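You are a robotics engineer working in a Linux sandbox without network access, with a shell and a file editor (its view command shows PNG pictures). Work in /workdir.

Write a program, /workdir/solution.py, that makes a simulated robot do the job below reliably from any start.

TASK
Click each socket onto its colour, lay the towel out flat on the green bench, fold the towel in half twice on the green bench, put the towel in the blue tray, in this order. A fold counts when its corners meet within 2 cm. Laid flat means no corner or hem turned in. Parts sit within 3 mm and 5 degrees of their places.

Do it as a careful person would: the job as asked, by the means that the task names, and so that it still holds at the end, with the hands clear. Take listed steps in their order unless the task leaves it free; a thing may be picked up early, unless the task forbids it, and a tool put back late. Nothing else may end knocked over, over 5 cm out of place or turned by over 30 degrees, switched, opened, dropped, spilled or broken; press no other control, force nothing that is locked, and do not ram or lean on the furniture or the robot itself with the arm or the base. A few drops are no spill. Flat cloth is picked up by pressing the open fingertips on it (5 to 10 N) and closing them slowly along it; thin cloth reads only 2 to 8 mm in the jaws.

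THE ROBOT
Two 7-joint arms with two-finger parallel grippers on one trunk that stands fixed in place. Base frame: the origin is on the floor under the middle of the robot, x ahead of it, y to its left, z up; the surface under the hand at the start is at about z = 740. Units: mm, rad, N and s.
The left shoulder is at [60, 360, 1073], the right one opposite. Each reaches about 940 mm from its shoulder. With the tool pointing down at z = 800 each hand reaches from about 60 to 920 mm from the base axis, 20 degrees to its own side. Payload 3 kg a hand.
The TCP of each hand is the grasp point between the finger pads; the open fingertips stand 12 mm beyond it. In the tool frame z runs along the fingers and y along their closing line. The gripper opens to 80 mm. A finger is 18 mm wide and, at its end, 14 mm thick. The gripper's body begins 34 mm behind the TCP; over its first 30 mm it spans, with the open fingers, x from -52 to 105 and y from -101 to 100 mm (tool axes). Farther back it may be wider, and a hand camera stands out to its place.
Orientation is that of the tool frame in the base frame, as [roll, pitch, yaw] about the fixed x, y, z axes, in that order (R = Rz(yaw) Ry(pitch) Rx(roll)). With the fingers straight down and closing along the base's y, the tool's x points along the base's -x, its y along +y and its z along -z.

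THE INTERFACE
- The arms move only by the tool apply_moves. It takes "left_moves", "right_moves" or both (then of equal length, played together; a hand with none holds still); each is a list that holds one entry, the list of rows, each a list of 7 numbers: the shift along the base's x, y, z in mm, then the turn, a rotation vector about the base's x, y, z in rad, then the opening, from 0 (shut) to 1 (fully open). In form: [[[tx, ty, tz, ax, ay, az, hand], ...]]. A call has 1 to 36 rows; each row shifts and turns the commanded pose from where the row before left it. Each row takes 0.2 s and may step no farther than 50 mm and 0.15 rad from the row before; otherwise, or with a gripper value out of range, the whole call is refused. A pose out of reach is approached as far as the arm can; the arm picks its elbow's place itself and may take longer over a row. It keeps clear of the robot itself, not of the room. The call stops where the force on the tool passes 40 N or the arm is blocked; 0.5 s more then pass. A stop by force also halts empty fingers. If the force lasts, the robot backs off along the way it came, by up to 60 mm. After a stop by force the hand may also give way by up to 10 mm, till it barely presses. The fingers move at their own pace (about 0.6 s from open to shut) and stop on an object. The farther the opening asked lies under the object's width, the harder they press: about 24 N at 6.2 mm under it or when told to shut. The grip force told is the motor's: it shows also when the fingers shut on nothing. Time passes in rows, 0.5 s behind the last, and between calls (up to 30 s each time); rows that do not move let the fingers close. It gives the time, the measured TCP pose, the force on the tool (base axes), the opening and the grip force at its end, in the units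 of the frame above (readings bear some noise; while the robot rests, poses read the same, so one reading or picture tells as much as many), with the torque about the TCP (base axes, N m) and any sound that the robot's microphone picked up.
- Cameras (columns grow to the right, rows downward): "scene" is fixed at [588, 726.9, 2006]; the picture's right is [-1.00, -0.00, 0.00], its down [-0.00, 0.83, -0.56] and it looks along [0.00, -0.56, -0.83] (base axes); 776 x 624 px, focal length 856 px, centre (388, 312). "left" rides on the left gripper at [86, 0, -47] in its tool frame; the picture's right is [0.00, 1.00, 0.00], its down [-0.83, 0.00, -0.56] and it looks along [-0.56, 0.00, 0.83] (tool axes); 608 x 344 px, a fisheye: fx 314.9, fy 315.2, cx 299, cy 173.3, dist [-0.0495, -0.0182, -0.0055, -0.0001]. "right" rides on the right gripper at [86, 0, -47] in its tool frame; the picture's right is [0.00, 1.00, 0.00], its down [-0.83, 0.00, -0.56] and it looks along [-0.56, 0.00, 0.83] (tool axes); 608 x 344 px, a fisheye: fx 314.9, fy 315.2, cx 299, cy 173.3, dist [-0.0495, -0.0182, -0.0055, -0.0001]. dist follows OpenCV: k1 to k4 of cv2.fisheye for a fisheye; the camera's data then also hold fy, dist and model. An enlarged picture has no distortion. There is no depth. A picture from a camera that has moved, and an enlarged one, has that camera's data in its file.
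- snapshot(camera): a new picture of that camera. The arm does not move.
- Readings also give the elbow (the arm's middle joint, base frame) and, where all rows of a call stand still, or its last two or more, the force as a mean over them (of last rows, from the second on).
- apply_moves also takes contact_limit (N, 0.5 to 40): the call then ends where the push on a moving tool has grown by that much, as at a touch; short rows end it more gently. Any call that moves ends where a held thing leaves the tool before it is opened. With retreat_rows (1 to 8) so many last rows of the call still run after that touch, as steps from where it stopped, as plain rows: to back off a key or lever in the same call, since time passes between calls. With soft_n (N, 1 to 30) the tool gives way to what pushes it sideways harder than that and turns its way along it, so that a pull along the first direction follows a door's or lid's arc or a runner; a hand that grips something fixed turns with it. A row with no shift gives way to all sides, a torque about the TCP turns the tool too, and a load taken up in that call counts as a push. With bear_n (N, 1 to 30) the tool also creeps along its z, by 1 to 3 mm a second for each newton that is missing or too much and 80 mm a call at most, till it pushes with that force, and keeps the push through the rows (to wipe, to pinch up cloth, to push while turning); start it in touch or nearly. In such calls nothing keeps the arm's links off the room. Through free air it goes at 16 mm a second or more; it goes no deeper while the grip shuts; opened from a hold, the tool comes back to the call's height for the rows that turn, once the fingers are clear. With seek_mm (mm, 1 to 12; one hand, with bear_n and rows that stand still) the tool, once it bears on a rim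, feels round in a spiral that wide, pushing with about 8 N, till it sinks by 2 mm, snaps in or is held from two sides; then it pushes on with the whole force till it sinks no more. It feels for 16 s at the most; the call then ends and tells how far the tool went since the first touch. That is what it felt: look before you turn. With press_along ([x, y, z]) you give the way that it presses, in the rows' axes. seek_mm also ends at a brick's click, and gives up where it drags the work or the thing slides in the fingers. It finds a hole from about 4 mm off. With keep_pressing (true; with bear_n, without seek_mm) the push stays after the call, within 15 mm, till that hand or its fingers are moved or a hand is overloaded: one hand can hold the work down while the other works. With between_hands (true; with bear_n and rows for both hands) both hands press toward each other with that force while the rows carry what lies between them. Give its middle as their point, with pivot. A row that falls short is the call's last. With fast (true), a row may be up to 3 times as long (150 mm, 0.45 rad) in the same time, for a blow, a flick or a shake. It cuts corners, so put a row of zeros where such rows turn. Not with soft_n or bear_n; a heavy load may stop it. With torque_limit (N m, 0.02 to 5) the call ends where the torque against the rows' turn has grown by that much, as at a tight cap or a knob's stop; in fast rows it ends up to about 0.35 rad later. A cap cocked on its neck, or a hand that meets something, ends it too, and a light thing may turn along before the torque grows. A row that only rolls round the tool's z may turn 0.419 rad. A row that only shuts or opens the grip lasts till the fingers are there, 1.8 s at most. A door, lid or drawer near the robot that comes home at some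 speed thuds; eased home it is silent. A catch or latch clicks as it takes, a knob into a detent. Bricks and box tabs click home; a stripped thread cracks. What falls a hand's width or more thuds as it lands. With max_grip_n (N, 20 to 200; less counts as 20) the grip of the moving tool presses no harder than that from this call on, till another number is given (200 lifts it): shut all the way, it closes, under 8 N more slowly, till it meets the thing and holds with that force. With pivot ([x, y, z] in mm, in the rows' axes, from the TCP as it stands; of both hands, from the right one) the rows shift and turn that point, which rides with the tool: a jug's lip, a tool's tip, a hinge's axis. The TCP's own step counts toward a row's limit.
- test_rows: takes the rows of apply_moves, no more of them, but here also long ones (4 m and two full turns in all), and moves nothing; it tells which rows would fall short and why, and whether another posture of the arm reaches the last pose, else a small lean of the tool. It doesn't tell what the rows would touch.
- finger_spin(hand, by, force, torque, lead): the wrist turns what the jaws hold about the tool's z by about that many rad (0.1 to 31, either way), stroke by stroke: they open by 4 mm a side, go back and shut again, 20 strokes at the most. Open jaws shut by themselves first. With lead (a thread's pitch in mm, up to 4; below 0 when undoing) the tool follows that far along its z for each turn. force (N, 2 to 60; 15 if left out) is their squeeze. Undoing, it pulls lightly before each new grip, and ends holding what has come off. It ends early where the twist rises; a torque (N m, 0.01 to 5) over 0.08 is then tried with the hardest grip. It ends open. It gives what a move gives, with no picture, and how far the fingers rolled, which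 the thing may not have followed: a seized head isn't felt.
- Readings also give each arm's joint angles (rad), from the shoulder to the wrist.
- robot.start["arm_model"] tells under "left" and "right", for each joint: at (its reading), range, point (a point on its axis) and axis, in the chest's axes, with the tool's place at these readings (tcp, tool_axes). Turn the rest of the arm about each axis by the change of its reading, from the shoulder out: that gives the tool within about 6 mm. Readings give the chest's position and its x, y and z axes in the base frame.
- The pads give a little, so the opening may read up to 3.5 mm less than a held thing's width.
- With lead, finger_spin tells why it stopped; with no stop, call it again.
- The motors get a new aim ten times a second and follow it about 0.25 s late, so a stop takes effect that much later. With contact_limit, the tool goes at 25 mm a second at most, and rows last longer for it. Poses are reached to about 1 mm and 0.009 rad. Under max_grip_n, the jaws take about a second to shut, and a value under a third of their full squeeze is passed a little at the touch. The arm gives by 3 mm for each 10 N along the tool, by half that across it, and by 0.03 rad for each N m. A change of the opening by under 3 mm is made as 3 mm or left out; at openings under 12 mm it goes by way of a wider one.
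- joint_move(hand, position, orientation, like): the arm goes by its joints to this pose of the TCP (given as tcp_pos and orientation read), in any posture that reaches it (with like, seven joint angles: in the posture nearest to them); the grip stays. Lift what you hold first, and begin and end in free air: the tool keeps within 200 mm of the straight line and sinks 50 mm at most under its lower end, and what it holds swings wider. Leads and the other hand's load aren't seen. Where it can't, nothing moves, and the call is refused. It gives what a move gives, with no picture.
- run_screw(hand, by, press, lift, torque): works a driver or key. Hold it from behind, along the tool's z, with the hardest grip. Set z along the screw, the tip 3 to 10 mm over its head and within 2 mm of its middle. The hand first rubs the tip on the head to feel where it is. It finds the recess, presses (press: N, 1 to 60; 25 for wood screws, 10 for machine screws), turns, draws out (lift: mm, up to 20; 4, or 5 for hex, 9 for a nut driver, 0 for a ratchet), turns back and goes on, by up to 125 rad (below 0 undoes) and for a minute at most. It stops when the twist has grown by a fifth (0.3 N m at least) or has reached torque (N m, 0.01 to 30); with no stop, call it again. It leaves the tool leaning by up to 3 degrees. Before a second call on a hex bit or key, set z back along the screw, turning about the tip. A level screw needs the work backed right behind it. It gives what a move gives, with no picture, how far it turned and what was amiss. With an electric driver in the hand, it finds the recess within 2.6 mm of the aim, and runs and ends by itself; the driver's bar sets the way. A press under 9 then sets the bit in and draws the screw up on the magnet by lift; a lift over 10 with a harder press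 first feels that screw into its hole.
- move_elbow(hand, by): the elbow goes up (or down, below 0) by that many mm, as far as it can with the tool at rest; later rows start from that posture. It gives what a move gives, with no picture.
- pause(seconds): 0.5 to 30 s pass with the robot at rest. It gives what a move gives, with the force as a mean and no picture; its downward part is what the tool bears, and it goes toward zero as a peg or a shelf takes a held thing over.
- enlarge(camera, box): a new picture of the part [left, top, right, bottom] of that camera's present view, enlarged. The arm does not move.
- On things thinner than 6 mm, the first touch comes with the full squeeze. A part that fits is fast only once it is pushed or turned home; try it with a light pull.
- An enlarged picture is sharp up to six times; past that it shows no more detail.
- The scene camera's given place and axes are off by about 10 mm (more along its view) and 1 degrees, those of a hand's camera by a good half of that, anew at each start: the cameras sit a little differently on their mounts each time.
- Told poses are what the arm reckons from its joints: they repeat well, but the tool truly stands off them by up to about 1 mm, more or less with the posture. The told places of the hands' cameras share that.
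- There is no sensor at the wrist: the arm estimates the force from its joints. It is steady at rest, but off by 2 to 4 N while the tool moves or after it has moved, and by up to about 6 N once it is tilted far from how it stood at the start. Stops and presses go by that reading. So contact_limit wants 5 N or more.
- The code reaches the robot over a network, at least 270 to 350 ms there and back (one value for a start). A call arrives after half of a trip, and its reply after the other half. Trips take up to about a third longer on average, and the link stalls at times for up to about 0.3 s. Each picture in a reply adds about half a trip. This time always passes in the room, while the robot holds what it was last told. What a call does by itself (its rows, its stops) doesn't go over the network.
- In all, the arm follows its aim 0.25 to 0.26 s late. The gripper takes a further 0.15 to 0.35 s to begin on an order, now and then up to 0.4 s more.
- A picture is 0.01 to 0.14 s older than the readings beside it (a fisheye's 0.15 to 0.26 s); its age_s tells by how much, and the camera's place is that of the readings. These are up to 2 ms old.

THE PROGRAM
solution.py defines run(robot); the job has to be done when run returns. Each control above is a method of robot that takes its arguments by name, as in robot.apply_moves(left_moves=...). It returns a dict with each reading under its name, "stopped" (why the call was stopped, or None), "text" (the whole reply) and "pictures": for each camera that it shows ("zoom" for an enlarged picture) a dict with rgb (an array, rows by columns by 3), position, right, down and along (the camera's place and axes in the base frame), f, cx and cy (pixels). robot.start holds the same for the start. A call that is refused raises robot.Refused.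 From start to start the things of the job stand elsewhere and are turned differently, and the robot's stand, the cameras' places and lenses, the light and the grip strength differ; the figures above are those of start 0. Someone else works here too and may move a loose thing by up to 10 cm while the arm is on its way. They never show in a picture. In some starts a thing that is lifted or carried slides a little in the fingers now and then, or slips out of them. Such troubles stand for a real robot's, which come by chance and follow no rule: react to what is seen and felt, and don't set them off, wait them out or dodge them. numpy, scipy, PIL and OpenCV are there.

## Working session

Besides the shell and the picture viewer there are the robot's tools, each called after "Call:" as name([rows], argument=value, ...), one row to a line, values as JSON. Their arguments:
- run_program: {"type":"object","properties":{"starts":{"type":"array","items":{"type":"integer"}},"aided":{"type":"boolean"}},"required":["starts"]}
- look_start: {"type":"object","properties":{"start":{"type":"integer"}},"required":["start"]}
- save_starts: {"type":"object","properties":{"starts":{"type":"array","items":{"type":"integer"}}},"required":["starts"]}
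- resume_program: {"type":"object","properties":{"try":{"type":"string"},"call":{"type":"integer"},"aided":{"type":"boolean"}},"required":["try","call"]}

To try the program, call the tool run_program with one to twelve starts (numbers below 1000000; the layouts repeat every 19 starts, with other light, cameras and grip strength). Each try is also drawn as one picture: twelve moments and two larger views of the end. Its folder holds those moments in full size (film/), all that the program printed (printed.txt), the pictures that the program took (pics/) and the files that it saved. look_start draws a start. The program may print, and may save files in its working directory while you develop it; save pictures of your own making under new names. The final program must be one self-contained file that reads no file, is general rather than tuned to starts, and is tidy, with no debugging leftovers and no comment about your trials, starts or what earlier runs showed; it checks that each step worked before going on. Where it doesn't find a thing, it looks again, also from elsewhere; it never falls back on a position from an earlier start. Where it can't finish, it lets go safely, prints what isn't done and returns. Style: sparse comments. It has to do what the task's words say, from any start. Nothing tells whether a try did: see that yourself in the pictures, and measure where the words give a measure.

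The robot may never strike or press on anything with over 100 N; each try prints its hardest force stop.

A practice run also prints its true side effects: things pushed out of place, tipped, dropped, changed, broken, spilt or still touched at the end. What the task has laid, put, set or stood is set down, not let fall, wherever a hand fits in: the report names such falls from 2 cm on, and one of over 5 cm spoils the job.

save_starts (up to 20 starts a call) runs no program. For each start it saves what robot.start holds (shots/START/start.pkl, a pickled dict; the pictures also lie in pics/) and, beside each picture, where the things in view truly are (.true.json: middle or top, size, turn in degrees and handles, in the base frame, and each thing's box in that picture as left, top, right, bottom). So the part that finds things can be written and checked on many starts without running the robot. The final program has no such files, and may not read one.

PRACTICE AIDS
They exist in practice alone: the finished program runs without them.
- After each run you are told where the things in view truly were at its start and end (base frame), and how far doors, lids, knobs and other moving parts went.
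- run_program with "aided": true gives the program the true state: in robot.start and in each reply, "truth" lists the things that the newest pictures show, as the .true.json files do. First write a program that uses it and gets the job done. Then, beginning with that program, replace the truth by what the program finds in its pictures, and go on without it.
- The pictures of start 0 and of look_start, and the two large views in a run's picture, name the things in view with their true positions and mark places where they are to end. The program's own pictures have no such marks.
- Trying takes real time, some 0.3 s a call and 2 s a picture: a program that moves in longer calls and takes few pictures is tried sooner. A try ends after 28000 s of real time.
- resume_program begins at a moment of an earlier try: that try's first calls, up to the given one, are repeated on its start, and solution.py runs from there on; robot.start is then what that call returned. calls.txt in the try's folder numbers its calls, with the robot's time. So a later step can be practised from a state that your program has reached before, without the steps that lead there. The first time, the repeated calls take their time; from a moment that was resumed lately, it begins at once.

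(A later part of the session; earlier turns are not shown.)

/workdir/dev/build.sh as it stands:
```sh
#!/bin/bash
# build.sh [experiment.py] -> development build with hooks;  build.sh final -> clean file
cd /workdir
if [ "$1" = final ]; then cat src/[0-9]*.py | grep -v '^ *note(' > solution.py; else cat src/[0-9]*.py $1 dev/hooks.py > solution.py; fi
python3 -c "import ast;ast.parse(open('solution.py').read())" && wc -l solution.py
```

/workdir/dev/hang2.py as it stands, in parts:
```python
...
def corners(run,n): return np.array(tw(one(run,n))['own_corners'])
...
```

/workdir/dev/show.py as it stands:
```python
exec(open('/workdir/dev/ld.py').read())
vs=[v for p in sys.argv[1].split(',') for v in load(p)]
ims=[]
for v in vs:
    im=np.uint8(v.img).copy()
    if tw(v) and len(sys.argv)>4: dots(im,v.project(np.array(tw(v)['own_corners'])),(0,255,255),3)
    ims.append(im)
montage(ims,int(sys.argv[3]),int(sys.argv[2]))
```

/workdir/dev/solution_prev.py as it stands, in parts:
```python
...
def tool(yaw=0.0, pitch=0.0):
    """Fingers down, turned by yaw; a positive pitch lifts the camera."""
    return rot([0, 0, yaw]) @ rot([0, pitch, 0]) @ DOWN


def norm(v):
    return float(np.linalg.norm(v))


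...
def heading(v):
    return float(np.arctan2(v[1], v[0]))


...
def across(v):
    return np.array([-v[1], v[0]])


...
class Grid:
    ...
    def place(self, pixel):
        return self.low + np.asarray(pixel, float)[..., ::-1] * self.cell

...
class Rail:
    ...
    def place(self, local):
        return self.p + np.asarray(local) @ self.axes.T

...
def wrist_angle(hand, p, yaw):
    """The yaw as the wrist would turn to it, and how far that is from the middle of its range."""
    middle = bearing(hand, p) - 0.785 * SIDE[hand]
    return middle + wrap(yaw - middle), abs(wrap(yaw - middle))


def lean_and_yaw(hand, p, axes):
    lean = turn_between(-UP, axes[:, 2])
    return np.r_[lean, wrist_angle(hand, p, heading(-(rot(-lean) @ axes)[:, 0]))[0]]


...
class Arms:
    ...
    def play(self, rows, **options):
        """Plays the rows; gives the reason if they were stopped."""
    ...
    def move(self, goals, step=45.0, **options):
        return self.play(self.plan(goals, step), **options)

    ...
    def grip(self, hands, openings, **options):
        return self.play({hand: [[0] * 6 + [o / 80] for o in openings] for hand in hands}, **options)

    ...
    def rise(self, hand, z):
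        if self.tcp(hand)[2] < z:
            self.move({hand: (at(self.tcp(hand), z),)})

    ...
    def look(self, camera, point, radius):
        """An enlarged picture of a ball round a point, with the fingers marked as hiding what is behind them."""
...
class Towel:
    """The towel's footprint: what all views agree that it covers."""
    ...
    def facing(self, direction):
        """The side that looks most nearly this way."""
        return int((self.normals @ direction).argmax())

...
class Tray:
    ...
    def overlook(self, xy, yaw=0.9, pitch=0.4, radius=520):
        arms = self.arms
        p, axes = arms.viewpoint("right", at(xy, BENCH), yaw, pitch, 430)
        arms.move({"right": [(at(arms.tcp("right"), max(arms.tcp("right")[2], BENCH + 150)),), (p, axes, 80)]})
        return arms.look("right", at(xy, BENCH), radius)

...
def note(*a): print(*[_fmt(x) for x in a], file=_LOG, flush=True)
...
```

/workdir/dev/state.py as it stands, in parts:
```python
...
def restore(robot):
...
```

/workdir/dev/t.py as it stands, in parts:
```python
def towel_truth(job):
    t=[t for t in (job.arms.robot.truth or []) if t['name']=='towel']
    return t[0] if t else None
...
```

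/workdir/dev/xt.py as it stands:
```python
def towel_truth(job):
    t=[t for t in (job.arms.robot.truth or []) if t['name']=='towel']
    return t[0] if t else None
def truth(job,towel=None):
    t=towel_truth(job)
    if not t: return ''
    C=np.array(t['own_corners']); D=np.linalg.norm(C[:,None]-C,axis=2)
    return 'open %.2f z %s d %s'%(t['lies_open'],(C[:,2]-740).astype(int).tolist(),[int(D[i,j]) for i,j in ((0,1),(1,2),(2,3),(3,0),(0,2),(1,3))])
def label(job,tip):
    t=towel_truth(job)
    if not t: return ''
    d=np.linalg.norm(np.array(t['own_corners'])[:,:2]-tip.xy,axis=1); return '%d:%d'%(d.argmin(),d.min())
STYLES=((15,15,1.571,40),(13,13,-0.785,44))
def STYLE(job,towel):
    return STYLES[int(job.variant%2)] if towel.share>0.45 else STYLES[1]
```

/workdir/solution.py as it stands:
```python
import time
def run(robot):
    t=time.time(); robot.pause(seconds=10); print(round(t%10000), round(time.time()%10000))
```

```bash
cd /workdir; cat dev/x28.py; cat dev/xr.py dev/stub.py dev/state.py; for r in 058 060 062 064 066 067; do echo == $r; head -c 600 runs/${r}_start408/log.txt; grep -a "BENCH\|TRAY\|real time" runs/${r}_start408/log.txt; head -3 runs/${r}_start408/calls.txt; done; ls runs/067_start408 | head -30
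```

```text
import os
HARD_CAP=2000
ORDER=None; HELD_FOURFOLD=1.5
def layers(job,tag,point=None):
    arms=job.arms
    v=arms.look('scene',at(arms.tcp('right'),770) if point is None else point,200)
    t=towel_truth(job)
    if not t: return note(tag,'no truth')
    C=np.array(t['own_corners'])[ORDER]; D=np.linalg.norm(C[:,None]-C,axis=2)
    r=np.linalg.norm(C-arms.tcp('right'),axis=1)
    note(tag,v.name,'L4-L3 %d L1-L2 %d L3-L2 %d max %d'%(r[0]-r[1],r[3]-r[2],r[1]-r[2],D.max()),'z',(C[:,2]-740).astype(int).tolist(),'w',arms.width('right'))
def uv(job,tag,out):
    C=np.array(towel_truth(job)['own_corners'])[ORDER]; D=np.linalg.norm(C[:,None]-C,axis=2); Q=C[:,:2]-C[1:3,:2].mean(0)
    note(tag,'u',(Q@-out).round().astype(int).tolist(),'v',(Q@across(out)).round().astype(int).tolist(),'z',(C[:,2]-740).astype(int).tolist(),'max %d'%D.max())
def set_order(job):
    global ORDER
    job.arms.look('scene',at(job.middle,745),250); C=np.array(towel_truth(job)['own_corners']); i=np.argsort(C[:,0])
    a,b=i[:2][np.argsort(-C[i[:2],2])],i[2:][np.argsort(-C[i[2:],2])]
    ORDER=[a[0],a[1],b[1],b[0]]; note('ORDER',ORDER)
def tow2(job,packet,P):
    global SCOOP
    arms,place=job.arms,job.tray.place; SCOOP=P['W']
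    k=packet.facing(SECOND_LAY); out=packet.normals[k]
    axes = rot(at(0.04 * across(out), 0)) @ tool(heading(out) + np.pi / 2)
    station = {"right": (at(packet.on_side(k) - (SCOOP / 2 - P.get('o',5)) * out + P.get('along',0)*across(out), TOUCH), axes)}
    job.hover(station,SCOOP); job.scoop(station,out); layers(job,'scooped'); arms.look('right',arms.tcp('right'),60)
    into = min(np.r_[place.axes.T, -place.axes.T], key=lambda axis: axis[1])
    p = arms.tcp("right"); tail=p[:2]-90*out; goals=[p+at(a*out,h) for a,h in P['lift']]+[at(place.middle + a * into, TOUCH + h) for a,h in P['path']]
    for n,q in enumerate(goals):
        stations=[]
        for r in np.linspace(p, q, int(norm(q - p) / 20) + 2)[1:]:
            if n>=len(P['lift']): tail = r[:2] + 90 * unit(tail - r[:2])
            else: tail=r[:2]-90*out
            stations.append({"right": (r, tool(heading(r[:2] - tail) + np.pi / 2))})
        p=q; job.carry(*stations)
        if n in P.get('looks',range(99)): layers(job,'at %d'%n)
    arms.grip(["right"], [30]); arms.rise("right", BENCH + 120)
    job.tray.overlook(place.middle, 0.3, -0.2, 200); uv(job,'TRAY',into)
def tow3(job,packet,P):
    global SCOOP
    arms,tray=job.arms,job.tray; SCOOP=P['W']
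    k=packet.facing(SECOND_LAY); out=unit(packet.normals[k]+packet.normals[k-1]); tip=packet.outline[(packet.outline@out).argmax()]
    tip=packet.corners[k]+out*((tip-packet.corners[k])@out)
    if P.get('turn',1):
        tray.slide(np.zeros(2),np.pi/4*(-1 if tray.turned>0 else 1)-tray.place.angle)
    place=tray.place
    axes = rot(at(P.get('tilt',0.04) * across(out), 0)) @ tool(heading(out) + np.pi / 2)
    station = {"right": (at(tip - (SCOOP / 2 - P.get('o',5)) * out, TOUCH), axes)}
    job.hover(station,SCOOP); job.scoop(station,out); layers(job,'scooped'); arms.look('right',arms.tcp('right'),60)
    into = unit(min(place.outline()-place.middle, key=lambda axis: axis[1]))
    p = arms.tcp("right"); tail=p[:2]-110*out; goals=[p+at(a*out,h) for a,h in P['lift']]+[at(place.middle + a * into, TOUCH + h) for a,h in P['path']]
    for n,q in enumerate(goals):
        stations=[]
        for r in np.linspace(p, q, int(norm(q - p) / 20) + 2)[1:]:
            tail = r[:2] + 110 * unit(tail - r[:2])
            stations.append({"right": (r, tool(heading(r[:2] - tail) + np.pi / 2))})
        p=q; job.carry(*stations)
        if n in P.get('looks',range(99)): layers(job,'at %d'%n)
    arms.grip(["right"], [30]); arms.rise("right", BENCH + 120)
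    job.tray.overlook(place.middle, 0.3, -0.2, 200); uv(job,'TRAY',rot(np.pi/4*UP)[:2,:2]@into)
def run26(robot):
    arms,job=restore(robot); note('VARIANT',P,os.getcwd())
    global ORDER
    if P.get('strip'):
        set_order(job); packet=job.fold_again(stub(job)); uv(job,'BENCH',SECOND_LAY); arms.park('left')
    else: packet=stub(job); ORDER=P['order']; job.arms.look('scene',at(job.middle,745),250); uv(job,'BENCH',SECOND_LAY)
    (tow3 if P.get('corner') else tow2)(job,packet,P)
run=run26
def tuck(job,packet,k,z,P):
    arms=job.arms; back,side=packet.normals[(k+2)%4],packet.normals[(k+1)%4]; W=P['W']
    xy=packet.corners[(k+2)%4]-P['in']*side-(P['pin']+W/2)*back
    poses=[(at(xy,z),rot(at(P['tilt']*across(back),0))@tool(heading(back)+t)) for t in (np.pi/2,-np.pi/2)]
    pose=min(poses,key=lambda q:wrist_angle('right',q[0],lean_and_yaw('right',*q)[3])[1])
    arms.go('right',(at(arms.tcp('right'),BENCH+130),),(at(xy,HOVER+20),pose[1],W))
    job.touch({'right':pose},W)
    gaps=np.r_[[W]*3,np.linspace(W,W-P['pull'],6)[1:],[W-P['pull']]*2]
    creep=np.r_[0,0,-np.diff(gaps)[:-1]]/2
    arms.play({"right": [[*c * back, 0, 0, 0, 0, gap / 80] for c, gap in zip(creep, gaps)]}, bear_n=P['N'])
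    arms.look('right',arms.tcp('right'),60)
    arms.rise('right',BENCH+100)
def run(robot):
    arms,job=restore(robot); note('VARIANT',P)
    global ORDER
    ORDER=[1,2,3,0]; place=job.tray.place
    packet = Towel([job.tray.overlook(place.middle, yaw, -0.2, 240) for yaw in (0.3, 2.4)], place.middle, z=CLOTH + 5)
    k=packet.facing([0,-1]); uv(job,'BEFORE',packet.normals[k])
    for _ in range(P['n']):
        tuck(job,packet,k,TOUCH+6,P); arms.look('scene',at(packet.corners[(k+2)%4],745),100); uv(job,'AFTER',packet.normals[k])

def restore(robot):
    robot.start=dict(robot.start); robot.start['pictures']={c:robot._r.snapshot(camera=c)['pictures'][c] for c in ('scene',)+HANDS}
    arms=Arms(robot); arms.mounts.update({k:np.array(v) for k,v in {'left': [2.2753643512863544, -1.2236511617995092, 10.428070402703188, -0.00487781097603321, 0.0036954056517656524, -0.0047065923296730205], 'right': [4.698110982216893, 3.135378991999775, 2.549633099614824, 0.001030160397117052, -0.0037846304088482345, 0.00583676633112041]}.items()})
    job=TowelJob(arms,Rail(np.array([567.0, 266.0]+[766.]),rot([0,0,np.radians(-88.0+90)])),Rectangle([565.0, 324.0],np.radians(-88.0+90),(170,90)))
    job.near_edge,job.right_edge,job.left_limit=[355.0, -659.0, 226.58]; job.set_middle()
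    job.tray=Rectangle([568.0,-441.0],np.radians(-14.00),TRAY); job.tray_home=Rectangle([568.0,-329.4],np.radians(-14.00),TRAY)
    return arms,job

# stub.py run:call ... -> the towel as last surveyed before that call
exec(open('/workdir/dev/ld.py').read())
import re
out={}
for arg in sys.argv[1:]:
    run,call=arg.split(':'); log=open(f'/workdir/runs/{run}/log.txt').read()
    ns=[int(n) for c,n in re.findall(r'#(\d+) v(\d+)_views_round',log) if int(c)<=int(call)][-4:]
    T=towel_of([load(f'{run}/v{n:03d}_*')[0] for n in ns])
    out[arg]={k:np.round(getattr(T,k),4 if k=='normals' else 1).tolist() for k in ('outline','normals','corners','middle','lengths')}
print('STUBS=',out)
print('''
class Stub(Towel):
    def __init__(s,d): s.__dict__.update({k:np.array(v) for k,v in d.items()})
    def still_at(s,*a): return True
def stub(job): return Stub(STUBS[STATES[job.variant]['name']])
''')
# state.py run:call ... -> prints a restore() for resumed experiments
import sys,re,glob,pickle,numpy as np
sys.path.insert(0,'/workdir/dev'); from layouts import things
S=[]
for arg in sys.argv[1:]:
    run,call=arg.split(':'); call=int(call); s=int(run.split('start')[1]); d=things(s%19)
    m={}
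    for f in sorted(glob.glob(f'/workdir/runs/{run}/v*_views_round.pkl'))[:4]:
        x=pickle.load(open(f,'rb')); m[x['camera']]=x['mount'].tolist()
    log=open(f'/workdir/runs/{run}/log.txt').read()
    b=[float(x) for x in re.search(r'^bench (\S+) (\S+)',log,re.M).groups()]
    k=re.search(r'^  #%d '%(call+1),log,re.M); head=log[:k.start()] if k else log
    tr=re.findall(r'^tray (\S+) (\S+)',head,re.M); t=float(re.findall(r' t=(\d+)',head)[-1])
    r=d['socket rail']; bd=d['socket board']
    S.append(dict(t=t,m=m,rail=(r['centre'][:2],r['yaw']),board=(bd['centre'][:2],bd['yaw']),b=b,tr=[(eval(a),float(c)) for a,c in (tr[0],tr[-1])],name=arg))
print(f'''
STATES={S}
def restore(robot):
    S=min(STATES,key=lambda S:abs(S['t']-robot.start['clock'])); note('RESUMED',S['name'],robot.start['clock'])
    robot.start=dict(robot.start); robot.start['pictures']=dict(robot.start.get('pictures') or {{}})
    for c in ('scene',)+HANDS:
        if c not in robot.start['pictures']: robot.start['pictures'][c]=robot._r.snapshot(camera=c)['pictures'][c]
    arms=Arms(robot); arms.mounts.update({{k:np.array(v) for k,v in S['m'].items()}})
    job=TowelJob(arms,Rail(np.array(S['rail'][0]+[766.]),rot([0,0,np.radians(S['rail'][1]+90)])),Rectangle(S['board'][0],np.radians(S['board'][1]+90),(170,90)))
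    job.near_edge,job.left_limit=S['b']; job.variant=STATES.index(S); (a,u),(b,v)=S['tr']
    job.tray.place=Rectangle(b,np.radians(v),TRAY); job.tray.moved=job.tray.place.middle-a; job.tray.turned=np.radians(v-u)
    return arms,job
''')
== 058
RESUMED 050_start408:127 298.00
VARIANT {'strip': 1, 'W': 56, 'lift': [(0, 12), (40, 20)], 'path': ((-260, 25), (-170, 60), (-70, 60), (20, 40), (44, 14))} /workdir/runs/058_start408
  #1 v001_set_order scene
ORDER (1 2 3 0)
## fold 2
  #2 t=305 16  (l [569.9,-56.8,814.5] (0 2 0) 51.80 0) (r [476.2,-186.2,814.3] (2 1 -1) 51.80 0)  
  #3 v002_genexpr left
  #4 v003_genexpr right
  #5 t=307 2  (r [476.0,-185.9,767.3] (2 2 -1) 56.00 0)  
  #6 t=308 3 {'contact_limit': 9} (r [475.1,-187.0,755.4] (2 2 -2) 56.00 0)  
  #7 t=318 11 {'bear_n': 7} (r [476.1,-185.9,754.6] (2 1 7) 7.30 6)  
  #8 t=320 4 BENCH u (-7 1 -1 -10) v (5 1 -1 3) z (5 5 1 1) max 12
TRAY u (-19 0 0 0) v (4 0 0 2) z (9 11 7 5) max 19
real time 208.33
1 1.9 s apply_moves
2 2.3 s enlarge
3 2.8 s enlarge
== 060
RESUMED 050_start408:127 370.80
VARIANT {'order': [1, 2, 3, 0], 'corner': 1, 'W': 60, 'lift': [(0, 12), (30, 25)], 'path': ((-230, 50), (-130, 60), (0, 60), (70, 40), (105, 14))} /workdir/runs/060_start408
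  #1 v001_run scene
BENCH u (-7 1 -1 -10) v (5 1 -1 3) z (5 5 1 1) max 12
  #2 t=378 19  (r [559.5,-390.1,793.6] (0 1 -1) 25.90 0)  
  #3 t=380 6 {'contact_limit': 9} (r [561.3,-390.3,764.0] (1 2 -1) 25.90 0)  
  #4 t=382 3  (r [561.2,-390.3,763.9] (1 2 -1) 2.80 28)  
wall 2.80
  #5 t=385 9  (r [650.2,-428.1,764.3] (1 1 -3) 2.80 28)  
  #6 t=386 1  (r [650.0,-428.0,765.3] (0 1 -2) 25.90 0)  BENCH u (-7 1 -1 -10) v (5 1 -1 3) z (5 5 1 1) max 12
TRAY u (-6 -1 1 -5) v (-2 -6 6 13) z (11 10 5 5) max 20
real time 126.67
1 1.9 s apply_moves
2 2.3 s enlarge
3 2.8 s enlarge
== 062
RESUMED 050_start408:127 370.80
VARIANT {'order': [1, 2, 3, 0], 'corner': 1, 'side': 20, 'W': 54, 'lift': [(0, 12), (30, 25)], 'path': ((-230, 60), (-130, 80), (0, 80), (70, 50), (105, 14))} /workdir/runs/062_start408
  #1 v001_run26 scene
BENCH u (-7 1 -1 -10) v (5 1 -1 3) z (5 5 1 1) max 12
  #2 t=378 19  (r [560.2,-388.9,794.0] (1 1 -2) 25.90 0)  
  #3 t=380 7 {'contact_limit': 9} (r [559.9,-391.2,763.3] (2 0 -1) 25.90 0)  
  #4 t=382 3  (r [559.9,-391.3,763.3] (2 1 -1) 2.80 28)  
wall 2.80
  #5 t=385 9  (r [651.3,-428.5,765.0] (1 1 -3) 2.80 28)  
  #6 t=386 1  (r [651.2,-428.4,765.2] (0 1 BENCH u (-7 1 -1 -10) v (5 1 -1 3) z (5 5 1 1) max 12
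TRAY u (-19 -1 1 -5) v (-3 -5 5 11) z (11 11 6 5) max 22
real time 93.31
1 1.9 s apply_moves
2 2.3 s enlarge
3 2.8 s enlarge
== 064
RESUMED 050_start408:127 370.80
VARIANT {'order': [1, 2, 3, 0], 'W': 38, 'lift': [(0, 8), (40, 12)], 'path': ((-240, 14), (-160, 42), (-90, 42), (20, 30), (58, 12)), 'looks': (1, 3, 4, 5)} /workdir/runs/064_start408
  #1 v001_run26 scene
BENCH u (-7 1 -1 -10) v (5 1 -1 3) z (5 5 1 1) max 12
  #2 t=378 20  (l [398.7,560.1,1069.9] (0 0 -2) 38.10 0) (r [582.1,-171.1,815.4] (0 1 -1) 38.50 0)  
  #3 t=380 2  (r [582.9,-171.9,765.9] (1 2 -1) 38.50 0)  
  #4 t=381 3 {'contact_limit': 9} (r [581.5,-171.3,755.7] (2 2 0) 38.50 0)  
  #5 t=385 14 {'bear_n': 9} (r [575.9,-157.5,755.0] (2 -2 9) 14.00 27)  BENCH u (-7 1 -1 -10) v (5 1 -1 3) z (5 5 1 1) max 12
TRAY u (-19 0 0 1) v (11 1 -1 2) z (8 11 7 5) max 22
real time 73.95
1 1.9 s apply_moves
2 2.3 s enlarge
3 2.8 s enlarge
== 066
RESUMED 050_start408:127 370.80
VARIANT {'order': [1, 2, 3, 0], 'W': 78, 'lift': [(0, 8), (40, 15)], 'path': ((-250, 25), (-175, 66), (-80, 66), (10, 42), (40, 14)), 'looks': (1, 3, 4, 5)} /workdir/runs/066_start408
  #1 v001_run26 scene
BENCH u (-7 1 -1 -10) v (5 1 -1 3) z (5 5 1 1) max 12
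  #2 t=378 20  (l [398.6,559.4,1070.1] (-1 0 -2) 80.10 0) (r [572.3,-153.7,815.7] (0 0 -1) 79.40 0)  
  #3 t=379 2  (r [572.7,-154.8,765.7] (1 2 -2) 79.40 0)  
  #4 t=382 3 {'contact_limit': 9} (r [571.8,-153.7,755.4] (2 1 -1) 76.60 0)  
  #5 t=388 24 {'bear_n': 9} (r [555.0,-121.8,755.1] (0 1 9) 8.40 24)  BENCH u (-7 1 -1 -10) v (5 1 -1 3) z (5 5 1 1) max 12
TRAY u (-6 -1 1 8) v (2 1 -1 -1) z (11 10 7 5) max 15
real time 90.63
1 1.9 s apply_moves
2 2.3 s enlarge
3 2.8 s enlarge
== 067
RESUMED 050_start408:127 370.80
VARIANT {'order': [1, 2, 3, 0], 'W': 78, 'settle': 45, 'lift': [(0, 8), (10, 15)], 'path': ((-250, 25), (-175, 66), (-80, 66), (10, 42), (40, 14)), 'looks': (3,)} /workdir/runs/067_start408
  #1 v001_run26 scene
BENCH u (-7 1 -1 -10) v (5 1 -1 3) z (5 5 1 1) max 12
  #2 t=378 20  (l [398.9,559.8,1069.9] (0 0 -2) 80.10 0) (r [572.3,-153.7,815.8] (0 1 -1) 79.40 0)  
  #3 t=380 2  (r [572.7,-153.4,765.6] (1 1 -1) 79.40 0)  
  #4 t=381 3 {'contact_limit': 9} (r [572.3,-154.8,755.3] (1 2 0) 79.40 0)  
  #5 t=387 24 {'bear_n': 9} (r [555.8,-122.5,756.2] (2 2 9) 8.80 2BENCH u (-7 1 -1 -10) v (5 1 -1 3) z (5 5 1 1) max 12
TRAY u (-14 0 0 -2) v (-2 0 0 4) z (11 12 6 5) max 14
real time 132.24
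1 1.9 s apply_moves
2 2.3 s enlarge
3 2.8 s enlarge
calls.txt
film
film.png
log.txt
pics
printed.txt
solution.py
v001_run26.pkl
v002_views_round.pkl
v003_views_round.pkl
v004_views_round.pkl
v005_views_round.pkl
v006_layers.pkl
v007_tow2.pkl
v008_layers.pkl
v009_overlook.pkl
```

```bash
cd /workdir; for r in 059 061 063 065; do echo == $r; grep -a "RESUMED\|VARIANT\|BENCH\|TRAY\|BEFORE\|AFTER\|real time\|Error" runs/${r}_start408/log.txt; tail -2 runs/${r}_start408/calls.txt; done; grep -l "BEFORE" runs/*/log.txt; tail -3 runs/058_start408/calls.txt;  tail -30 runs/058_start408/log.txt | cut -c1-150; tail -32 runs/058_start408/solution.py | head -0; grep -n "^STATES\|^STUBS\|^P=" runs/066_start408/solution.py | cut -c1-300
```

```text
== 059
RESUMED 050_start408:127 370.80
VARIANT {'order': [1, 2, 3, 0], 'corner': 1, 'W': 60, 'lift': [(0, 12), (30, 25)], 'path': ((-230, 50), (-130, 60), (0, 60), (70, 40), (105, 14))} /workdir/runs/059_start408
BENCH u (-7 1 -1 -10) v (5 1 -1 3) z (5 5 1 1) max 12
real time 195.14
176 413.1 s enlarge
177 414.5 s apply_moves
== 061
RESUMED 050_start408:127 412.00
VARIANT {'W': 52, 'in': 24, 'pin': 8, 'tilt': 0.03, 'pull': 18, 'N': 6, 'n': 2}
BEFORE u (-19 0 0 0) v (5 0 0 2) z (9 11 7 5) max 19
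AFTER u (-18 1 -1 -5) v (8 0 0 5) z (9 11 5 5) max 20
AFTER u (-14 0 0 -5) v (8 0 0 4) z (9 12 5 5) max 16
real time 118.40
201 444.7 s apply_moves
202 445.0 s enlarge
== 063
RESUMED 050_start408:127 370.80
VARIANT {'order': [1, 2, 3, 0], 'hang': 1, 'W': 56, 'lift': [(0, 12), (-10, 70), (-50, 140), (-70, 200)], 'path': ((-190, 190), (-150, 160), (-100, 135), (-60, 105), (-25, 70), (10, 40), (50, 14)), 'looks': (1, 3, 5, 7, 9)} /workdir/runs/063_start408
BENCH u (-7 1 -1 -10) v (5 1 -1 3) z (5 5 1 1) max 12
TRAY u (-16 0 0 2) v (0 0 0 -32) z (9 10 5 5) max 36
real time 85.02
184 413.7 s apply_moves
185 414.1 s enlarge
== 065
RESUMED 050_start408:127 370.80
VARIANT {'order': [1, 2, 3, 0], 'W': 78, 'stops': (54, 32), 'lift': [(0, 8), (40, 12)], 'path': ((-240, 14), (-160, 45), (-90, 45), (10, 30), (38, 12)), 'looks': (1, 4)} /workdir/runs/065_start408
BENCH u (-7 1 -1 -10) v (5 1 -1 3) z (5 5 1 1) max 12
TRAY u (-7 -1 1 2) v (3 1 -1 4) z (32 38 37 36) max 10
real time 94.16
180 412.2 s apply_moves
181 412.6 s enlarge
runs/061_start408/log.txt
180 409.1 s apply_moves
181 412.0 s apply_moves
182 412.3 s enlarge
  #33 v012_layers scene
scooped v012_layers L4-L3 -4 L1-L2 -4 L3-L2 0 max 11 z (5 6 1 1) w 14.70
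  #34 v013_tow2 right
  #35 t=392 1  (r [565.4,-142.2,761.8] (2 2 -1) 12.60 28)  
  #36 v014_layers scene
at 0 v014_layers L4-L3 -7 L1-L2 -5 L3-L2 0 max 12 z (5 6 1 1) w 12.60
  #37 t=394 3  (r [587.5,-178.6,775.3] (1 1 -1) 11.90 27)  
  #38 v015_layers scene
at 1 v015_layers L4-L3 -13 L1-L2 -4 L3-L2 0 max 17 z (6 7 1 1) w 11.90
  #39 t=396 5  (r [560.1,-258.4,778.2] (0 1 -2) 11.90 27)  
  #40 v016_layers scene
at 2 v016_layers L4-L3 -13 L1-L2 -5 L3-L2 0 max 17 z (6 7 1 1) w 11.90
  #41 t=399 5  (r [559.8,-349.1,814.4] (2 2 -2) 11.90 27)  
  #42 v017_layers scene
at 3 v017_layers L4-L3 -11 L1-L2 -2 L3-L2 -1 max 17 z (6 7 1 1) w 11.90
  #43 t=402 6  (r [560.3,-449.8,813.9] (1 1 -2) 11.90 28)  
  #44 v018_layers scene
at 4 v018_layers L4-L3 -12 L1-L2 -3 L3-L2 0 max 18 z (5 3 1 1) w 11.90
  #45 t=404 5  (r [559.7,-538.6,793.5] (1 2 0) 11.90 27)  
  #46 v019_layers scene
at 5 v019_layers L4-L3 -12 L1-L2 2 L3-L2 -1 max 20 z (9 11 7 5) w 11.90
  #47 t=406 2  (r [560.4,-563.3,768.2] (1 0 0) 11.90 27)  
  #48 v020_layers scene
at 6 v020_layers L4-L3 -13 L1-L2 1 L3-L2 -1 max 20 z (9 11 7 5) w 11.90
  #49 t=408 1  (r [560.3,-563.2,768.6] (1 1 -2) 29.70 0)  
  #50 t=409 3  (r [559.9,-563.2,859.7] (1 1 -2) 29.70 0)  
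  #51 t=412 7  (r [354.6,-581.7,1011.2] (2 0 -2) 79.80 0)  
  #52 v021_overlook right
TRAY u (-19 0 0 0) v (4 0 0 2) z (9 11 7 5) max 19
real time 208.33
2031:STATES=[{'t': 297.0, 'm': {'left': [8.286332676265667, -2.404357526445202, -4.4113224925676775, -0.0011675569745880144, -0.003279383831493983, -6.78747074749021e-05], 'right': [-4.838205859342116, -3.3779827883249993, -11.276666848636474, -0.007424290404082263, 0.00035456223683931845, 0.0046462
2043:STUBS= {'050_start408:127': {'outline': [[322.9, -80.6], [323.3, -81.5], [324.0, -82.2], [324.7, -82.9], [325.5, -83.5], [326.3, -84.1], [327.1, -84.8], [327.8, -85.4], [328.6, -86.1], [329.3, -86.8], [330.0, -87.5], [330.8, -88.2], [331.5, -88.8], [332.3, -89.4], [333.1, -90.0], [333.9, -90.6]
2051:STUBS={k: {'outline': [[418.2, -78.8], [418.5, -79.8], [418.9, -80.7], [419.4, -81.6], [419.8, -82.5], [420.3, -83.4], [420.8, -84.2], [421.3, -85.1], [421.8, -85.9], [422.4, -86.8], [422.9, -87.6], [423.3, -88.5], [423.8, -89.4], [424.2, -90.3], [424.7, -91.2], [425.2, -92.1], [425.6, -93.0], 
2052:P=dict(order=[1,2,3,0],W=78,lift=[(0,8),(40,15)],path=((-250, 25), (-175, 66), (-80, 66), (10, 42), (40, 14)),looks=(1,3,4,5))
```

```bash
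cd /workdir; grep -n "^STATES" -A 11 runs/061_start408/solution.py | cut -d- -f2- | sed '1s/^[0-9]*://' > /dev/null
python3 - <<'E'
L=open('/workdir/runs/061_start408/solution.py').read().split('\n')
i=[n for n,l in enumerate(L) if l.startswith('STATES=')][0]
j=[n for n,l in enumerate(L) if n>i and 'return arms,job' in l][0]
open('/workdir/dev/st408.py','w').write('\n'.join(L[i:j+1])+'\n')
print('\n'.join(l[:200] for l in L[i:j+1]))
E
cat > dev/x29.py <<'E'
HARD_CAP=2000
ORDER=[1,2,3,0]
def uv(job,tag,out):
    C=np.array(towel_truth(job)['own_corners'])[ORDER]; D=np.linalg.norm(C[:,None]-C,axis=2); Q=C[:,:2]-job.tray.place.middle
    note(tag,'u',(Q@-out).round().astype(int).tolist(),'v',(Q@across(out)).round().astype(int).tolist(),'z',(C[:,2]-740).astype(int).tolist(),'max %d'%D.max())
def stroke(job,packet,k,P):
    arms=job.arms; back,side=packet.normals[(k+2)%4],packet.normals[(k+1)%4]; W=P['W']
    xy=packet.corners[(k+2)%4]-P['in']*side-P['from']*back
    poses=[(at(xy,TOUCH+9),tool(heading(back)+t)) for t in (0,np.pi)]
    p,axes=min(poses,key=lambda q:wrist_angle('right',q[0],lean_and_yaw('right',*q)[3])[1])
    arms.go('right',(at(arms.tcp('right'),BENCH+100),),(at(xy,HOVER),axes,W),(p+8*UP,))
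    if P.get('N'):
        arms.grip(['right'],[W]*2,bear_n=P['N'])
    else:
        arms.grip(['right'],[W]*2,bear_n=5); arms.move({'right':(arms.tcp('right')+P['up']*UP,)})
    n=4
    arms.play({'right':[[*P['pull']/n*back,0,0,0,0,W/80]]*n},**(dict(bear_n=P['N']) if P.get('N') else {}))
    arms.rise('right',BENCH+100)
def run(robot):
    arms,job=restore(robot); note('VARIANT',PS); place=job.tray.place
    packet = Towel([job.tray.overlook(place.middle, yaw, -0.2, 240) for yaw in (0.3, 2.4)], place.middle, z=CLOTH + 5)
    k=packet.facing([0,-1]); uv(job,'BEFORE',packet.normals[k])
    for P in PS:
        stroke(job,packet,k,P); arms.look('scene',at(packet.corners[(k+2)%4],745),100); uv(job,'AFTER',packet.normals[k])
    job.tray.overlook(place.middle, 0.3, -0.2, 200)
E
cat > dev/p.py <<'E'
PS=[{'W':0,'in':25,'from':42,'pull':10,'N':2}]*2+[{'W':0,'in':25,'from':35,'pull':10,'up':3}]
E
cat dev/xt.py dev/st408.py dev/p.py dev/x29.py > dev/t.py; dev/build.sh dev/t.py; sed -n 1,8p runs/061_start408/log.txt | cut -c1-200
```

```text
STATES=[{'t': 297.0, 'm': {'left': [8.286332676265667, -2.404357526445202, -4.4113224925676775, -0.0011675569745880144, -0.003279383831493983, -6.78747074749021e-05], 'right': [-4.838205859342116, -3.
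def restore(robot):
    S=min(STATES,key=lambda S:abs(S['t']-robot.start['clock'])); note('RESUMED',S['name'],robot.start['clock'])
    robot.start=dict(robot.start); robot.start['pictures']=dict(robot.start.get('pictures') or {})
    for c in ('scene',)+HANDS:
        if c not in robot.start['pictures']: robot.start['pictures'][c]=robot._r.snapshot(camera=c)['pictures'][c]
    arms=Arms(robot); arms.mounts.update({k:np.array(v) for k,v in S['m'].items()})
    job=TowelJob(arms,Rail(np.array(S['rail'][0]+[766.]),rot([0,0,np.radians(S['rail'][1]+90)])),Rectangle(S['board'][0],np.radians(S['board'][1]+90),(170,90)))
    job.near_edge,job.left_limit=S['b']; job.variant=STATES.index(S); (a,u),(b,v)=S['tr']
    job.tray.place=Rectangle(b,np.radians(v),TRAY); job.tray.moved=job.tray.place.middle-a; job.tray.turned=np.radians(v-u)
    return arms,job
2157 solution.py
RESUMED 050_start408:127 412.00
VARIANT {'W': 52, 'in': 24, 'pin': 8, 'tilt': 0.03, 'pull': 18, 'N': 6, 'n': 2}
  #1 t=415 2  (r [355.6,-583.5,1011.1] (1 1 -1) 79.80 0)  
  #2 v001_overlook right
  #3 t=420 19  (r [719.5,-662.5,1010.9] (-1 0 -1) 79.80 0)  
  #4 v002_overlook right
BEFORE u (-19 0 0 0) v (5 0 0 2) z (9 11 7 5) max 19
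  #5 t=426 23  (r [631.4,-445.0,836.1] (0 1 -1) 51.80 0)  
```

Call:
resume_program(try="058_start408", call=181, aided=true)

```text
start 408: the program ran to its end; ended at 447 s after 25 calls; force stops 0; side effects: towel tray was pushed out of place; picture: runs/071_start408/film.png
truly, at the start (base frame, mm): socket rail middle [515.0, 162.0, 763.0], turned -90.0 degrees; banded socket middle [601.0, 255.0, 768.0], turned -66.0 degrees; banded socket middle [554.0, 277.0, 768.0], turned -36.0 degrees; banded socket middle [400.0, 320.0, 756.0], turned -65.0 degrees; banded socket middle [564.0, 229.0, 768.0], turned 78.0 degrees; banded socket middle [351.0, 224.0, 768.0], turned -71.0 degrees; banded socket middle [345.0, 343.0, 752.0], turned 11.0 degrees; banded socket middle [349.0, 269.0, 768.0], turned -40.0 degrees; banded socket middle [439.0, 229.0, 768.0], turned 147.0 degrees; towel middle [526.0, -78.0, 761.0], its own corners [[551.0, -105.0, 741.0], [603.0, -1.0, 745.0], [491.0, -9.0, 741.0], [490.0, -201.0, 741.0]], 22% lying open; green bench top [720.0, -110.0, 740.0], turned -90.0 degrees; towel tray top [498.0, -428.0, 744.0], turned -95.0 degrees; socket board middle [515.0, 220.0, 746.0], turned -90.0 degrees; blue tray middle [498.0, -428.0, 755.0], turned -95.0 degrees
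truly, at the end (base frame, mm): socket rail middle [515.0, 162.0, 763.0], turned -90.0 degrees; banded socket middle [601.0, 255.0, 768.0], turned -66.0 degrees; banded socket middle [554.0, 277.0, 768.0], turned -36.0 degrees; banded socket middle [400.0, 320.0, 756.0], turned -65.0 degrees; banded socket middle [564.0, 229.0, 768.0], turned 78.0 degrees; banded socket middle [351.0, 224.0, 768.0], turned -71.0 degrees; banded socket middle [345.0, 343.0, 752.0], turned 11.0 degrees; banded socket middle [349.0, 269.0, 768.0], turned -40.0 degrees; banded socket middle [439.0, 229.0, 768.0], turned 147.0 degrees; towel middle [563.0, -505.0, 748.0], its own corners [[654.0, -414.0, 745.0], [656.0, -433.0, 749.0], [652.0, -414.0, 751.0], [651.0, -414.0, 747.0]], 26% lying open; green bench top [720.0, -110.0, 740.0], turned -90.0 degrees; towel tray top [560.0, -519.0, 744.0], turned -90.0 degrees; blue tray middle [560.0, -519.0, 755.0], turned -90.0 degrees
```

```bash
cd /workdir; cat runs/071*/log.txt | cut -c1-160
```

```text
RESUMED 050_start408:127 412.00
VARIANT ({'W': 0, 'in': 25, 'from': 42, 'pull': 10, 'N': 2} {'W': 0, 'in': 25, 'from': 42, 'pull': 10, 'N': 2} {'W': 0, 'in': 25, 'from': 35, 'pull': 10, 'up': 
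  #1 t=415 2  (r [355.5,-583.8,1011.2] (1 1 -1) 79.80 0)  
  #2 v001_overlook right
  #3 t=420 19  (r [719.2,-663.0,1010.5] (0 0 0) 79.80 0)  
  #4 v002_overlook right
BEFORE u (88 107 107 107) v (94 90 89 92) z (9 11 7 5) max 19
  #5 t=424 13  (r [631.1,-453.0,771.8] (1 0 -1) 0.00 22)  
  #6 t=426 2 {'bear_n': 2} (r [631.5,-452.2,769.5] (-1 1 -1) 0.00 22)  
  #7 t=427 4 {'bear_n': 2} (r [630.5,-442.8,764.1] (0 0 -2) 0.00 22)  
  #8 t=428 2  (r [630.7,-443.0,840.1] (2 0 -2) 0.00 21)  
  #9 v003_run scene
AFTER u (88 107 107 107) v (94 90 89 92) z (9 11 7 5) max 19
  #10 t=430 3  (r [631.5,-451.6,771.3] (1 1 0) 0.00 22)  
  #11 t=432 2 {'bear_n': 2} (r [631.6,-452.0,768.7] (1 1 0) 0.00 22)  
  #12 t=434 4 {'bear_n': 2} (r [631.7,-441.4,766.3] (0 0 0) 0.00 22)  
  #13 t=435 2  (r [631.7,-442.7,839.3] (1 1 -2) 0.00 22)  
  #14 v004_run scene
AFTER u (88 107 107 107) v (94 90 89 92) z (9 11 7 5) max 19
  #15 t=437 3  (r [630.6,-444.6,771.6] (0 0 -1) 0.00 22)  
  #16 t=438 2 {'bear_n': 5} (r [630.7,-444.5,766.5] (0 1 0) 0.00 22)  
  #17 t=439 1  (r [630.6,-444.2,769.6] (1 1 -2) 0.00 22)  
  #18 t=441 4  (r [630.9,-434.2,769.6] (1 0 -1) 0.00 22)  
  #19 t=442 2  (r [630.6,-435.4,839.6] (2 0 -2) 0.00 22)  
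  #20 v005_run scene
AFTER u (88 107 107 107) v (94 90 89 92) z (9 11 7 5) max 19
  #21 t=446 13  (r [356.2,-582.6,1010.9] (2 2 -2) 79.80 0)  
  #22 v006_overlook right
real time 45.25
```

```bash
cd /workdir; python3 - <<'E'
s=open('dev/x29.py').read()
a=s.index("    arms.go('right',(at(arms.tcp('right'),BENCH+100)"); b=s.index("    n=4")
s=s[:a]+"""    arms.go('right',(at(arms.tcp('right'),BENCH+100),),(at(xy,HOVER),axes,W),(p+8*UP,))
    arms.move({'right':(at(xy,TOUCH+P['z']),)},step=4)
    if P.get('N'): arms.grip(['right'],[W]*6,bear_n=P['N'])
"""+s[b:]
open('dev/x29.py','w').write(s)
E
cat > dev/p.py <<'E'
PS=[{'W':0,'in':25,'from':42,'pull':10,'z':8},{'W':0,'in':25,'from':42,'pull':10,'z':6},{'W':0,'in':25,'from':35,'pull':10,'z':6,'N':3},{'W':0,'in':25,'from':35,'pull':10,'z':6,'N':6}]
E
cat dev/xt.py dev/st408.py dev/p.py dev/x29.py > dev/t.py; dev/build.sh dev/t.py
```

```text
2155 solution.py
```

Call:
resume_program(try="058_start408", call=181, aided=true)

```text
start 408: the program ran to its end; ended at 457 s after 31 calls; force stops 0; side effects: towel tray was pushed out of place; picture: runs/072_start408/film.png
truly, at the start (base frame, mm): socket rail middle [515.0, 162.0, 763.0], turned -90.0 degrees; banded socket middle [601.0, 255.0, 768.0], turned -66.0 degrees; banded socket middle [554.0, 277.0, 768.0], turned -36.0 degrees; banded socket middle [400.0, 320.0, 756.0], turned -65.0 degrees; banded socket middle [564.0, 229.0, 768.0], turned 78.0 degrees; banded socket middle [351.0, 224.0, 768.0], turned -71.0 degrees; banded socket middle [345.0, 343.0, 752.0], turned 11.0 degrees; banded socket middle [349.0, 269.0, 768.0], turned -40.0 degrees; banded socket middle [439.0, 229.0, 768.0], turned 147.0 degrees; towel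 middle [526.0, -78.0, 761.0], its own corners [[551.0, -105.0, 741.0], [603.0, -1.0, 745.0], [491.0, -9.0, 741.0], [490.0, -201.0, 741.0]], 22% lying open; green bench top [720.0, -110.0, 740.0], turned -90.0 degrees; towel tray top [498.0, -428.0, 744.0], turned -95.0 degrees; socket board middle [515.0, 220.0, 746.0], turned -90.0 degrees; blue tray middle [498.0, -428.0, 755.0], turned -95.0 degrees
truly, at the end (base frame, mm): socket rail middle [515.0, 162.0, 763.0], turned -90.0 degrees; banded socket middle [601.0, 255.0, 768.0], turned -66.0 degrees; banded socket middle [554.0, 277.0, 768.0], turned -36.0 degrees; banded socket middle [400.0, 320.0, 756.0], turned -65.0 degrees; banded socket middle [564.0, 229.0, 768.0], turned 78.0 degrees; banded socket middle [351.0, 224.0, 768.0], turned -71.0 degrees; banded socket middle [345.0, 343.0, 752.0], turned 11.0 degrees; banded socket middle [349.0, 269.0, 768.0], turned -40.0 degrees; banded socket middle [439.0, 229.0, 768.0], turned 147.0 degrees; towel middle [571.0, -483.0, 748.0], its own corners [[649.0, -392.0, 745.0], [654.0, -402.0, 764.0], [648.0, -392.0, 748.0], [646.0, -392.0, 746.0]], 26% lying open; green bench top [720.0, -110.0, 740.0], turned -90.0 degrees; towel tray top [560.0, -518.0, 744.0], turned -90.0 degrees; blue tray middle [560.0, -518.0, 755.0], turned -90.0 degrees
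```

```bash
cd /workdir; cat runs/072*/log.txt | cut -c1-160; python3 dev/show.py '072_start408/v002*,072_start408/v007*' 700 2
```

```text
RESUMED 050_start408:127 412.00
VARIANT ({'W': 0, 'in': 25, 'from': 42, 'pull': 10, 'z': 8} {'W': 0, 'in': 25, 'from': 42, 'pull': 10, 'z': 6} {'W': 0, 'in': 25, 'from': 35, 'pull': 10, 'z': 6
  #1 t=415 2  (r [355.5,-583.8,1011.2] (2 1 -1) 79.80 0)  
  #2 v001_overlook right
  #3 t=420 19  (r [718.7,-663.6,1011.7] (-1 -1 0) 79.80 0)  
  #4 v002_overlook right
BEFORE u (89 108 108 108) v (93 89 88 91) z (9 11 7 5) max 19
  #5 t=424 13  (r [631.9,-451.7,770.0] (1 1 -3) 0.00 22)  
  #6 t=426 3  (r [631.4,-452.2,762.6] (0 1 0) 0.00 22)  
  #7 t=427 4  (r [631.0,-443.2,762.7] (0 -1 -2) 0.00 22)  
  #8 t=428 2  (r [630.9,-442.9,839.3] (2 0 -3) 0.00 21)  
  #9 v003_run scene
AFTER u (97 117 117 117) v (92 87 87 90) z (9 11 7 5) max 20
  #10 t=430 3  (r [631.4,-451.6,770.7] (1 0 -2) 0.00 22)  
  #11 t=432 3  (r [631.0,-451.9,761.6] (2 1 4) 0.00 22)  
  #12 t=434 4  (r [631.0,-443.2,761.7] (1 -1 2) 0.00 22)  
  #13 t=435 2  (r [631.2,-442.6,838.5] (0 1 -2) 0.00 22)  
  #14 v004_run scene
AFTER u (107 126 125 126) v (91 84 83 86) z (9 11 7 5) max 20
  #15 t=437 3  (r [630.6,-444.7,770.9] (1 0 -2) 0.00 22)  
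  #16 t=438 3  (r [632.0,-445.1,762.0] (2 1 2) 0.00 22)  
  #17 t=440 6 {'bear_n': 3} (r [632.2,-445.1,761.6] (0 1 3) 0.00 22)  
  #18 t=442 4 {'bear_n': 3} (r [632.3,-436.2,761.2] (0 0 3) 0.00 22)  
  #19 t=443 2  (r [631.2,-435.1,838.3] (1 0 -2) 0.00 22)  
  #20 v005_run scene
AFTER u (115 128 128 129) v (90 83 82 85) z (9 11 6 5) max 15
  #21 t=445 3  (r [631.1,-445.6,771.1] (1 0 -1) 0.00 22)  
  #22 t=447 3  (r [632.1,-445.4,761.6] (0 1 3) 0.00 21)  
  #23 t=449 6 {'bear_n': 6} (r [632.5,-445.6,761.2] (0 2 6) 0.00 22)  
  #24 t=450 4 {'bear_n': 6} (r [632.8,-436.3,761.2] (1 -2 5) 0.00 22)  
  #25 t=452 2  (r [631.5,-435.3,836.4] (0 1 -2) 0.00 22)  
  #26 v006_run scene
AFTER u (120 130 129 130) v (91 84 82 85) z (24 8 6 5) max 22
  #27 t=456 13  (r [356.1,-583.8,1011.4] (1 1 -3) 79.80 0)  
  #28 v007_overlook right
real time 99.68
```

View /workdir/dev/v.png

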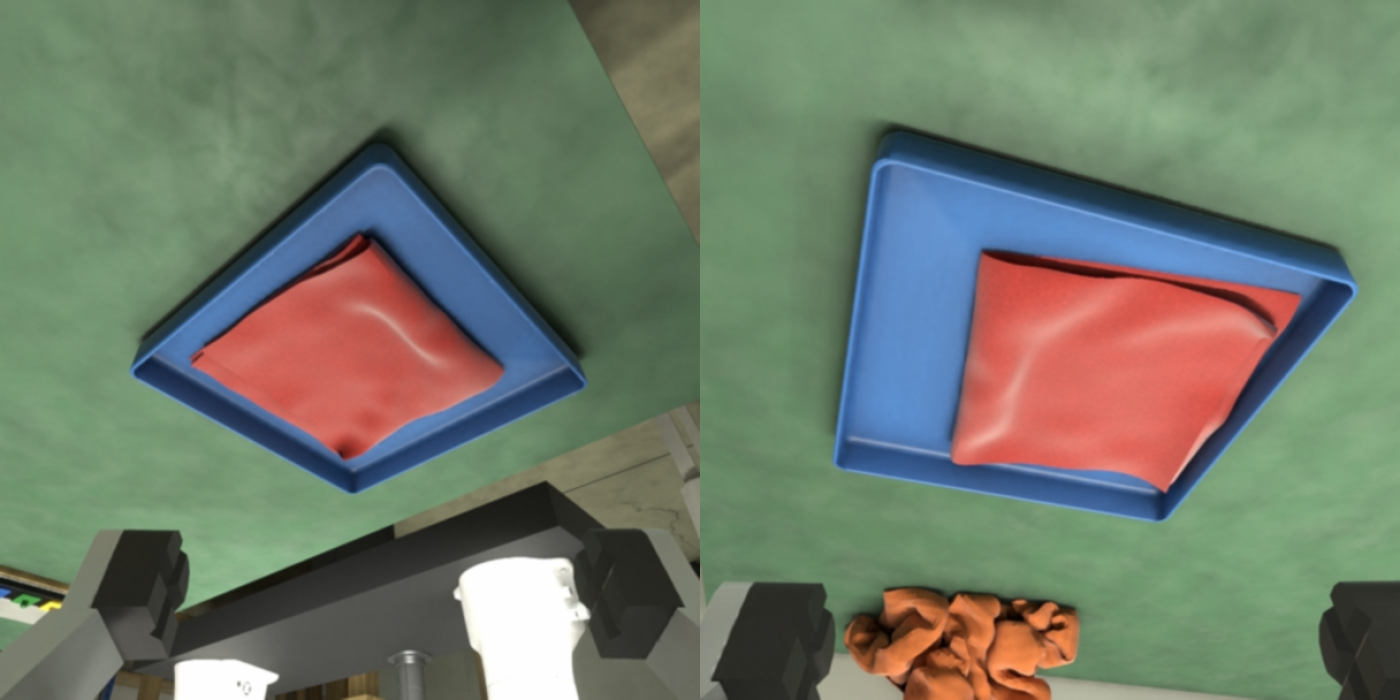

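```bash
cd /workdir; for s in 409 420 429 431 436; do echo == $s; grep -a -B12 -m1 "IN TRAY" runs/068_start$s/log.txt | grep -a "overlook\|spine\|lifted" | cut -c1-80; done; cat dev/show.py; grep -a "scooped\|^at \|spine" runs/066_start408/log.txt runs/067_start408/log.txt runs/065_start408/log.txt | cut -c1-140
```

```text
== 409
spine 6.20
lifted 6.20
  #332 v095_overlook right
  #334 v096_overlook right
== 420
spine 7.40
lifted 7.20
  #150 v053_overlook right
  #152 v054_overlook right
== 429
spine 6.80
lifted 6.50
  #281 v086_overlook right
  #283 v087_overlook right
== 431
spine 6.30
lifted 6.10
  #231 v068_overlook right
  #233 v069_overlook right
== 436
spine 8.60
lifted 8.30
  #214 v064_overlook right
  #216 v065_overlook right
exec(open('/workdir/dev/ld.py').read())
vs=[v for p in sys.argv[1].split(',') for v in load(p)]
ims=[]
for v in vs:
    im=np.uint8(v.img).copy()
    if tw(v) and len(sys.argv)>4: dots(im,v.project(np.array(tw(v)['own_corners'])),(0,255,255),3)
    ims.append(im)
montage(ims,int(sys.argv[3]),int(sys.argv[2]))
runs/066_start408/log.txt:spine 8.40 [555.0,-121.8,755.1]
runs/066_start408/log.txt:scooped v002_layers L4-L3 0 L1-L2 -3 L3-L2 1 max 11 z (5 4 1 1) w 8.40
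runs/066_start408/log.txt:at 1 v004_layers L4-L3 0 L1-L2 -1 L3-L2 0 max 8 z (5 4 1 1) w 8.40
runs/066_start408/log.txt:at 3 v005_layers L4-L3 -1 L1-L2 0 L3-L2 0 max 8 z (5 4 2 1) w 8.00
runs/066_start408/log.txt:at 4 v006_layers L4-L3 -3 L1-L2 2 L3-L2 0 max 8 z (7 4 2 1) w 8.00
runs/066_start408/log.txt:at 5 v007_layers L4-L3 -3 L1-L2 5 L3-L2 -1 max 15 z (11 10 7 5) w 8.00
runs/067_start408/log.txt:spine 8.80 [555.8,-122.5,756.2]
runs/067_start408/log.txt:spine 9.40 [567.4,-145.8,754.9]
runs/067_start408/log.txt:scooped v006_layers L4-L3 -6 L1-L2 -2 L3-L2 0 max 11 z (5 6 1 1) w 9.40
runs/067_start408/log.txt:at 3 v008_layers L4-L3 -9 L1-L2 0 L3-L2 -1 max 12 z (7 6 1 1) w 8.80
runs/065_start408/log.txt:spine 9.80 [555.9,-121.9,756.9]
runs/065_start408/log.txt:scooped v004_layers L4-L3 -3 L1-L2 -4 L3-L2 1 max 12 z (5 4 1 1) w 9.80
runs/065_start408/log.txt:at 1 v006_layers L4-L3 -2 L1-L2 -1 L3-L2 0 max 9 z (5 5 1 1) w 8.40
runs/065_start408/log.txt:at 4 v007_layers L4-L3 -9 L1-L2 2 L3-L2 0 max 16 z (5 6 2 1) w 8.40
```

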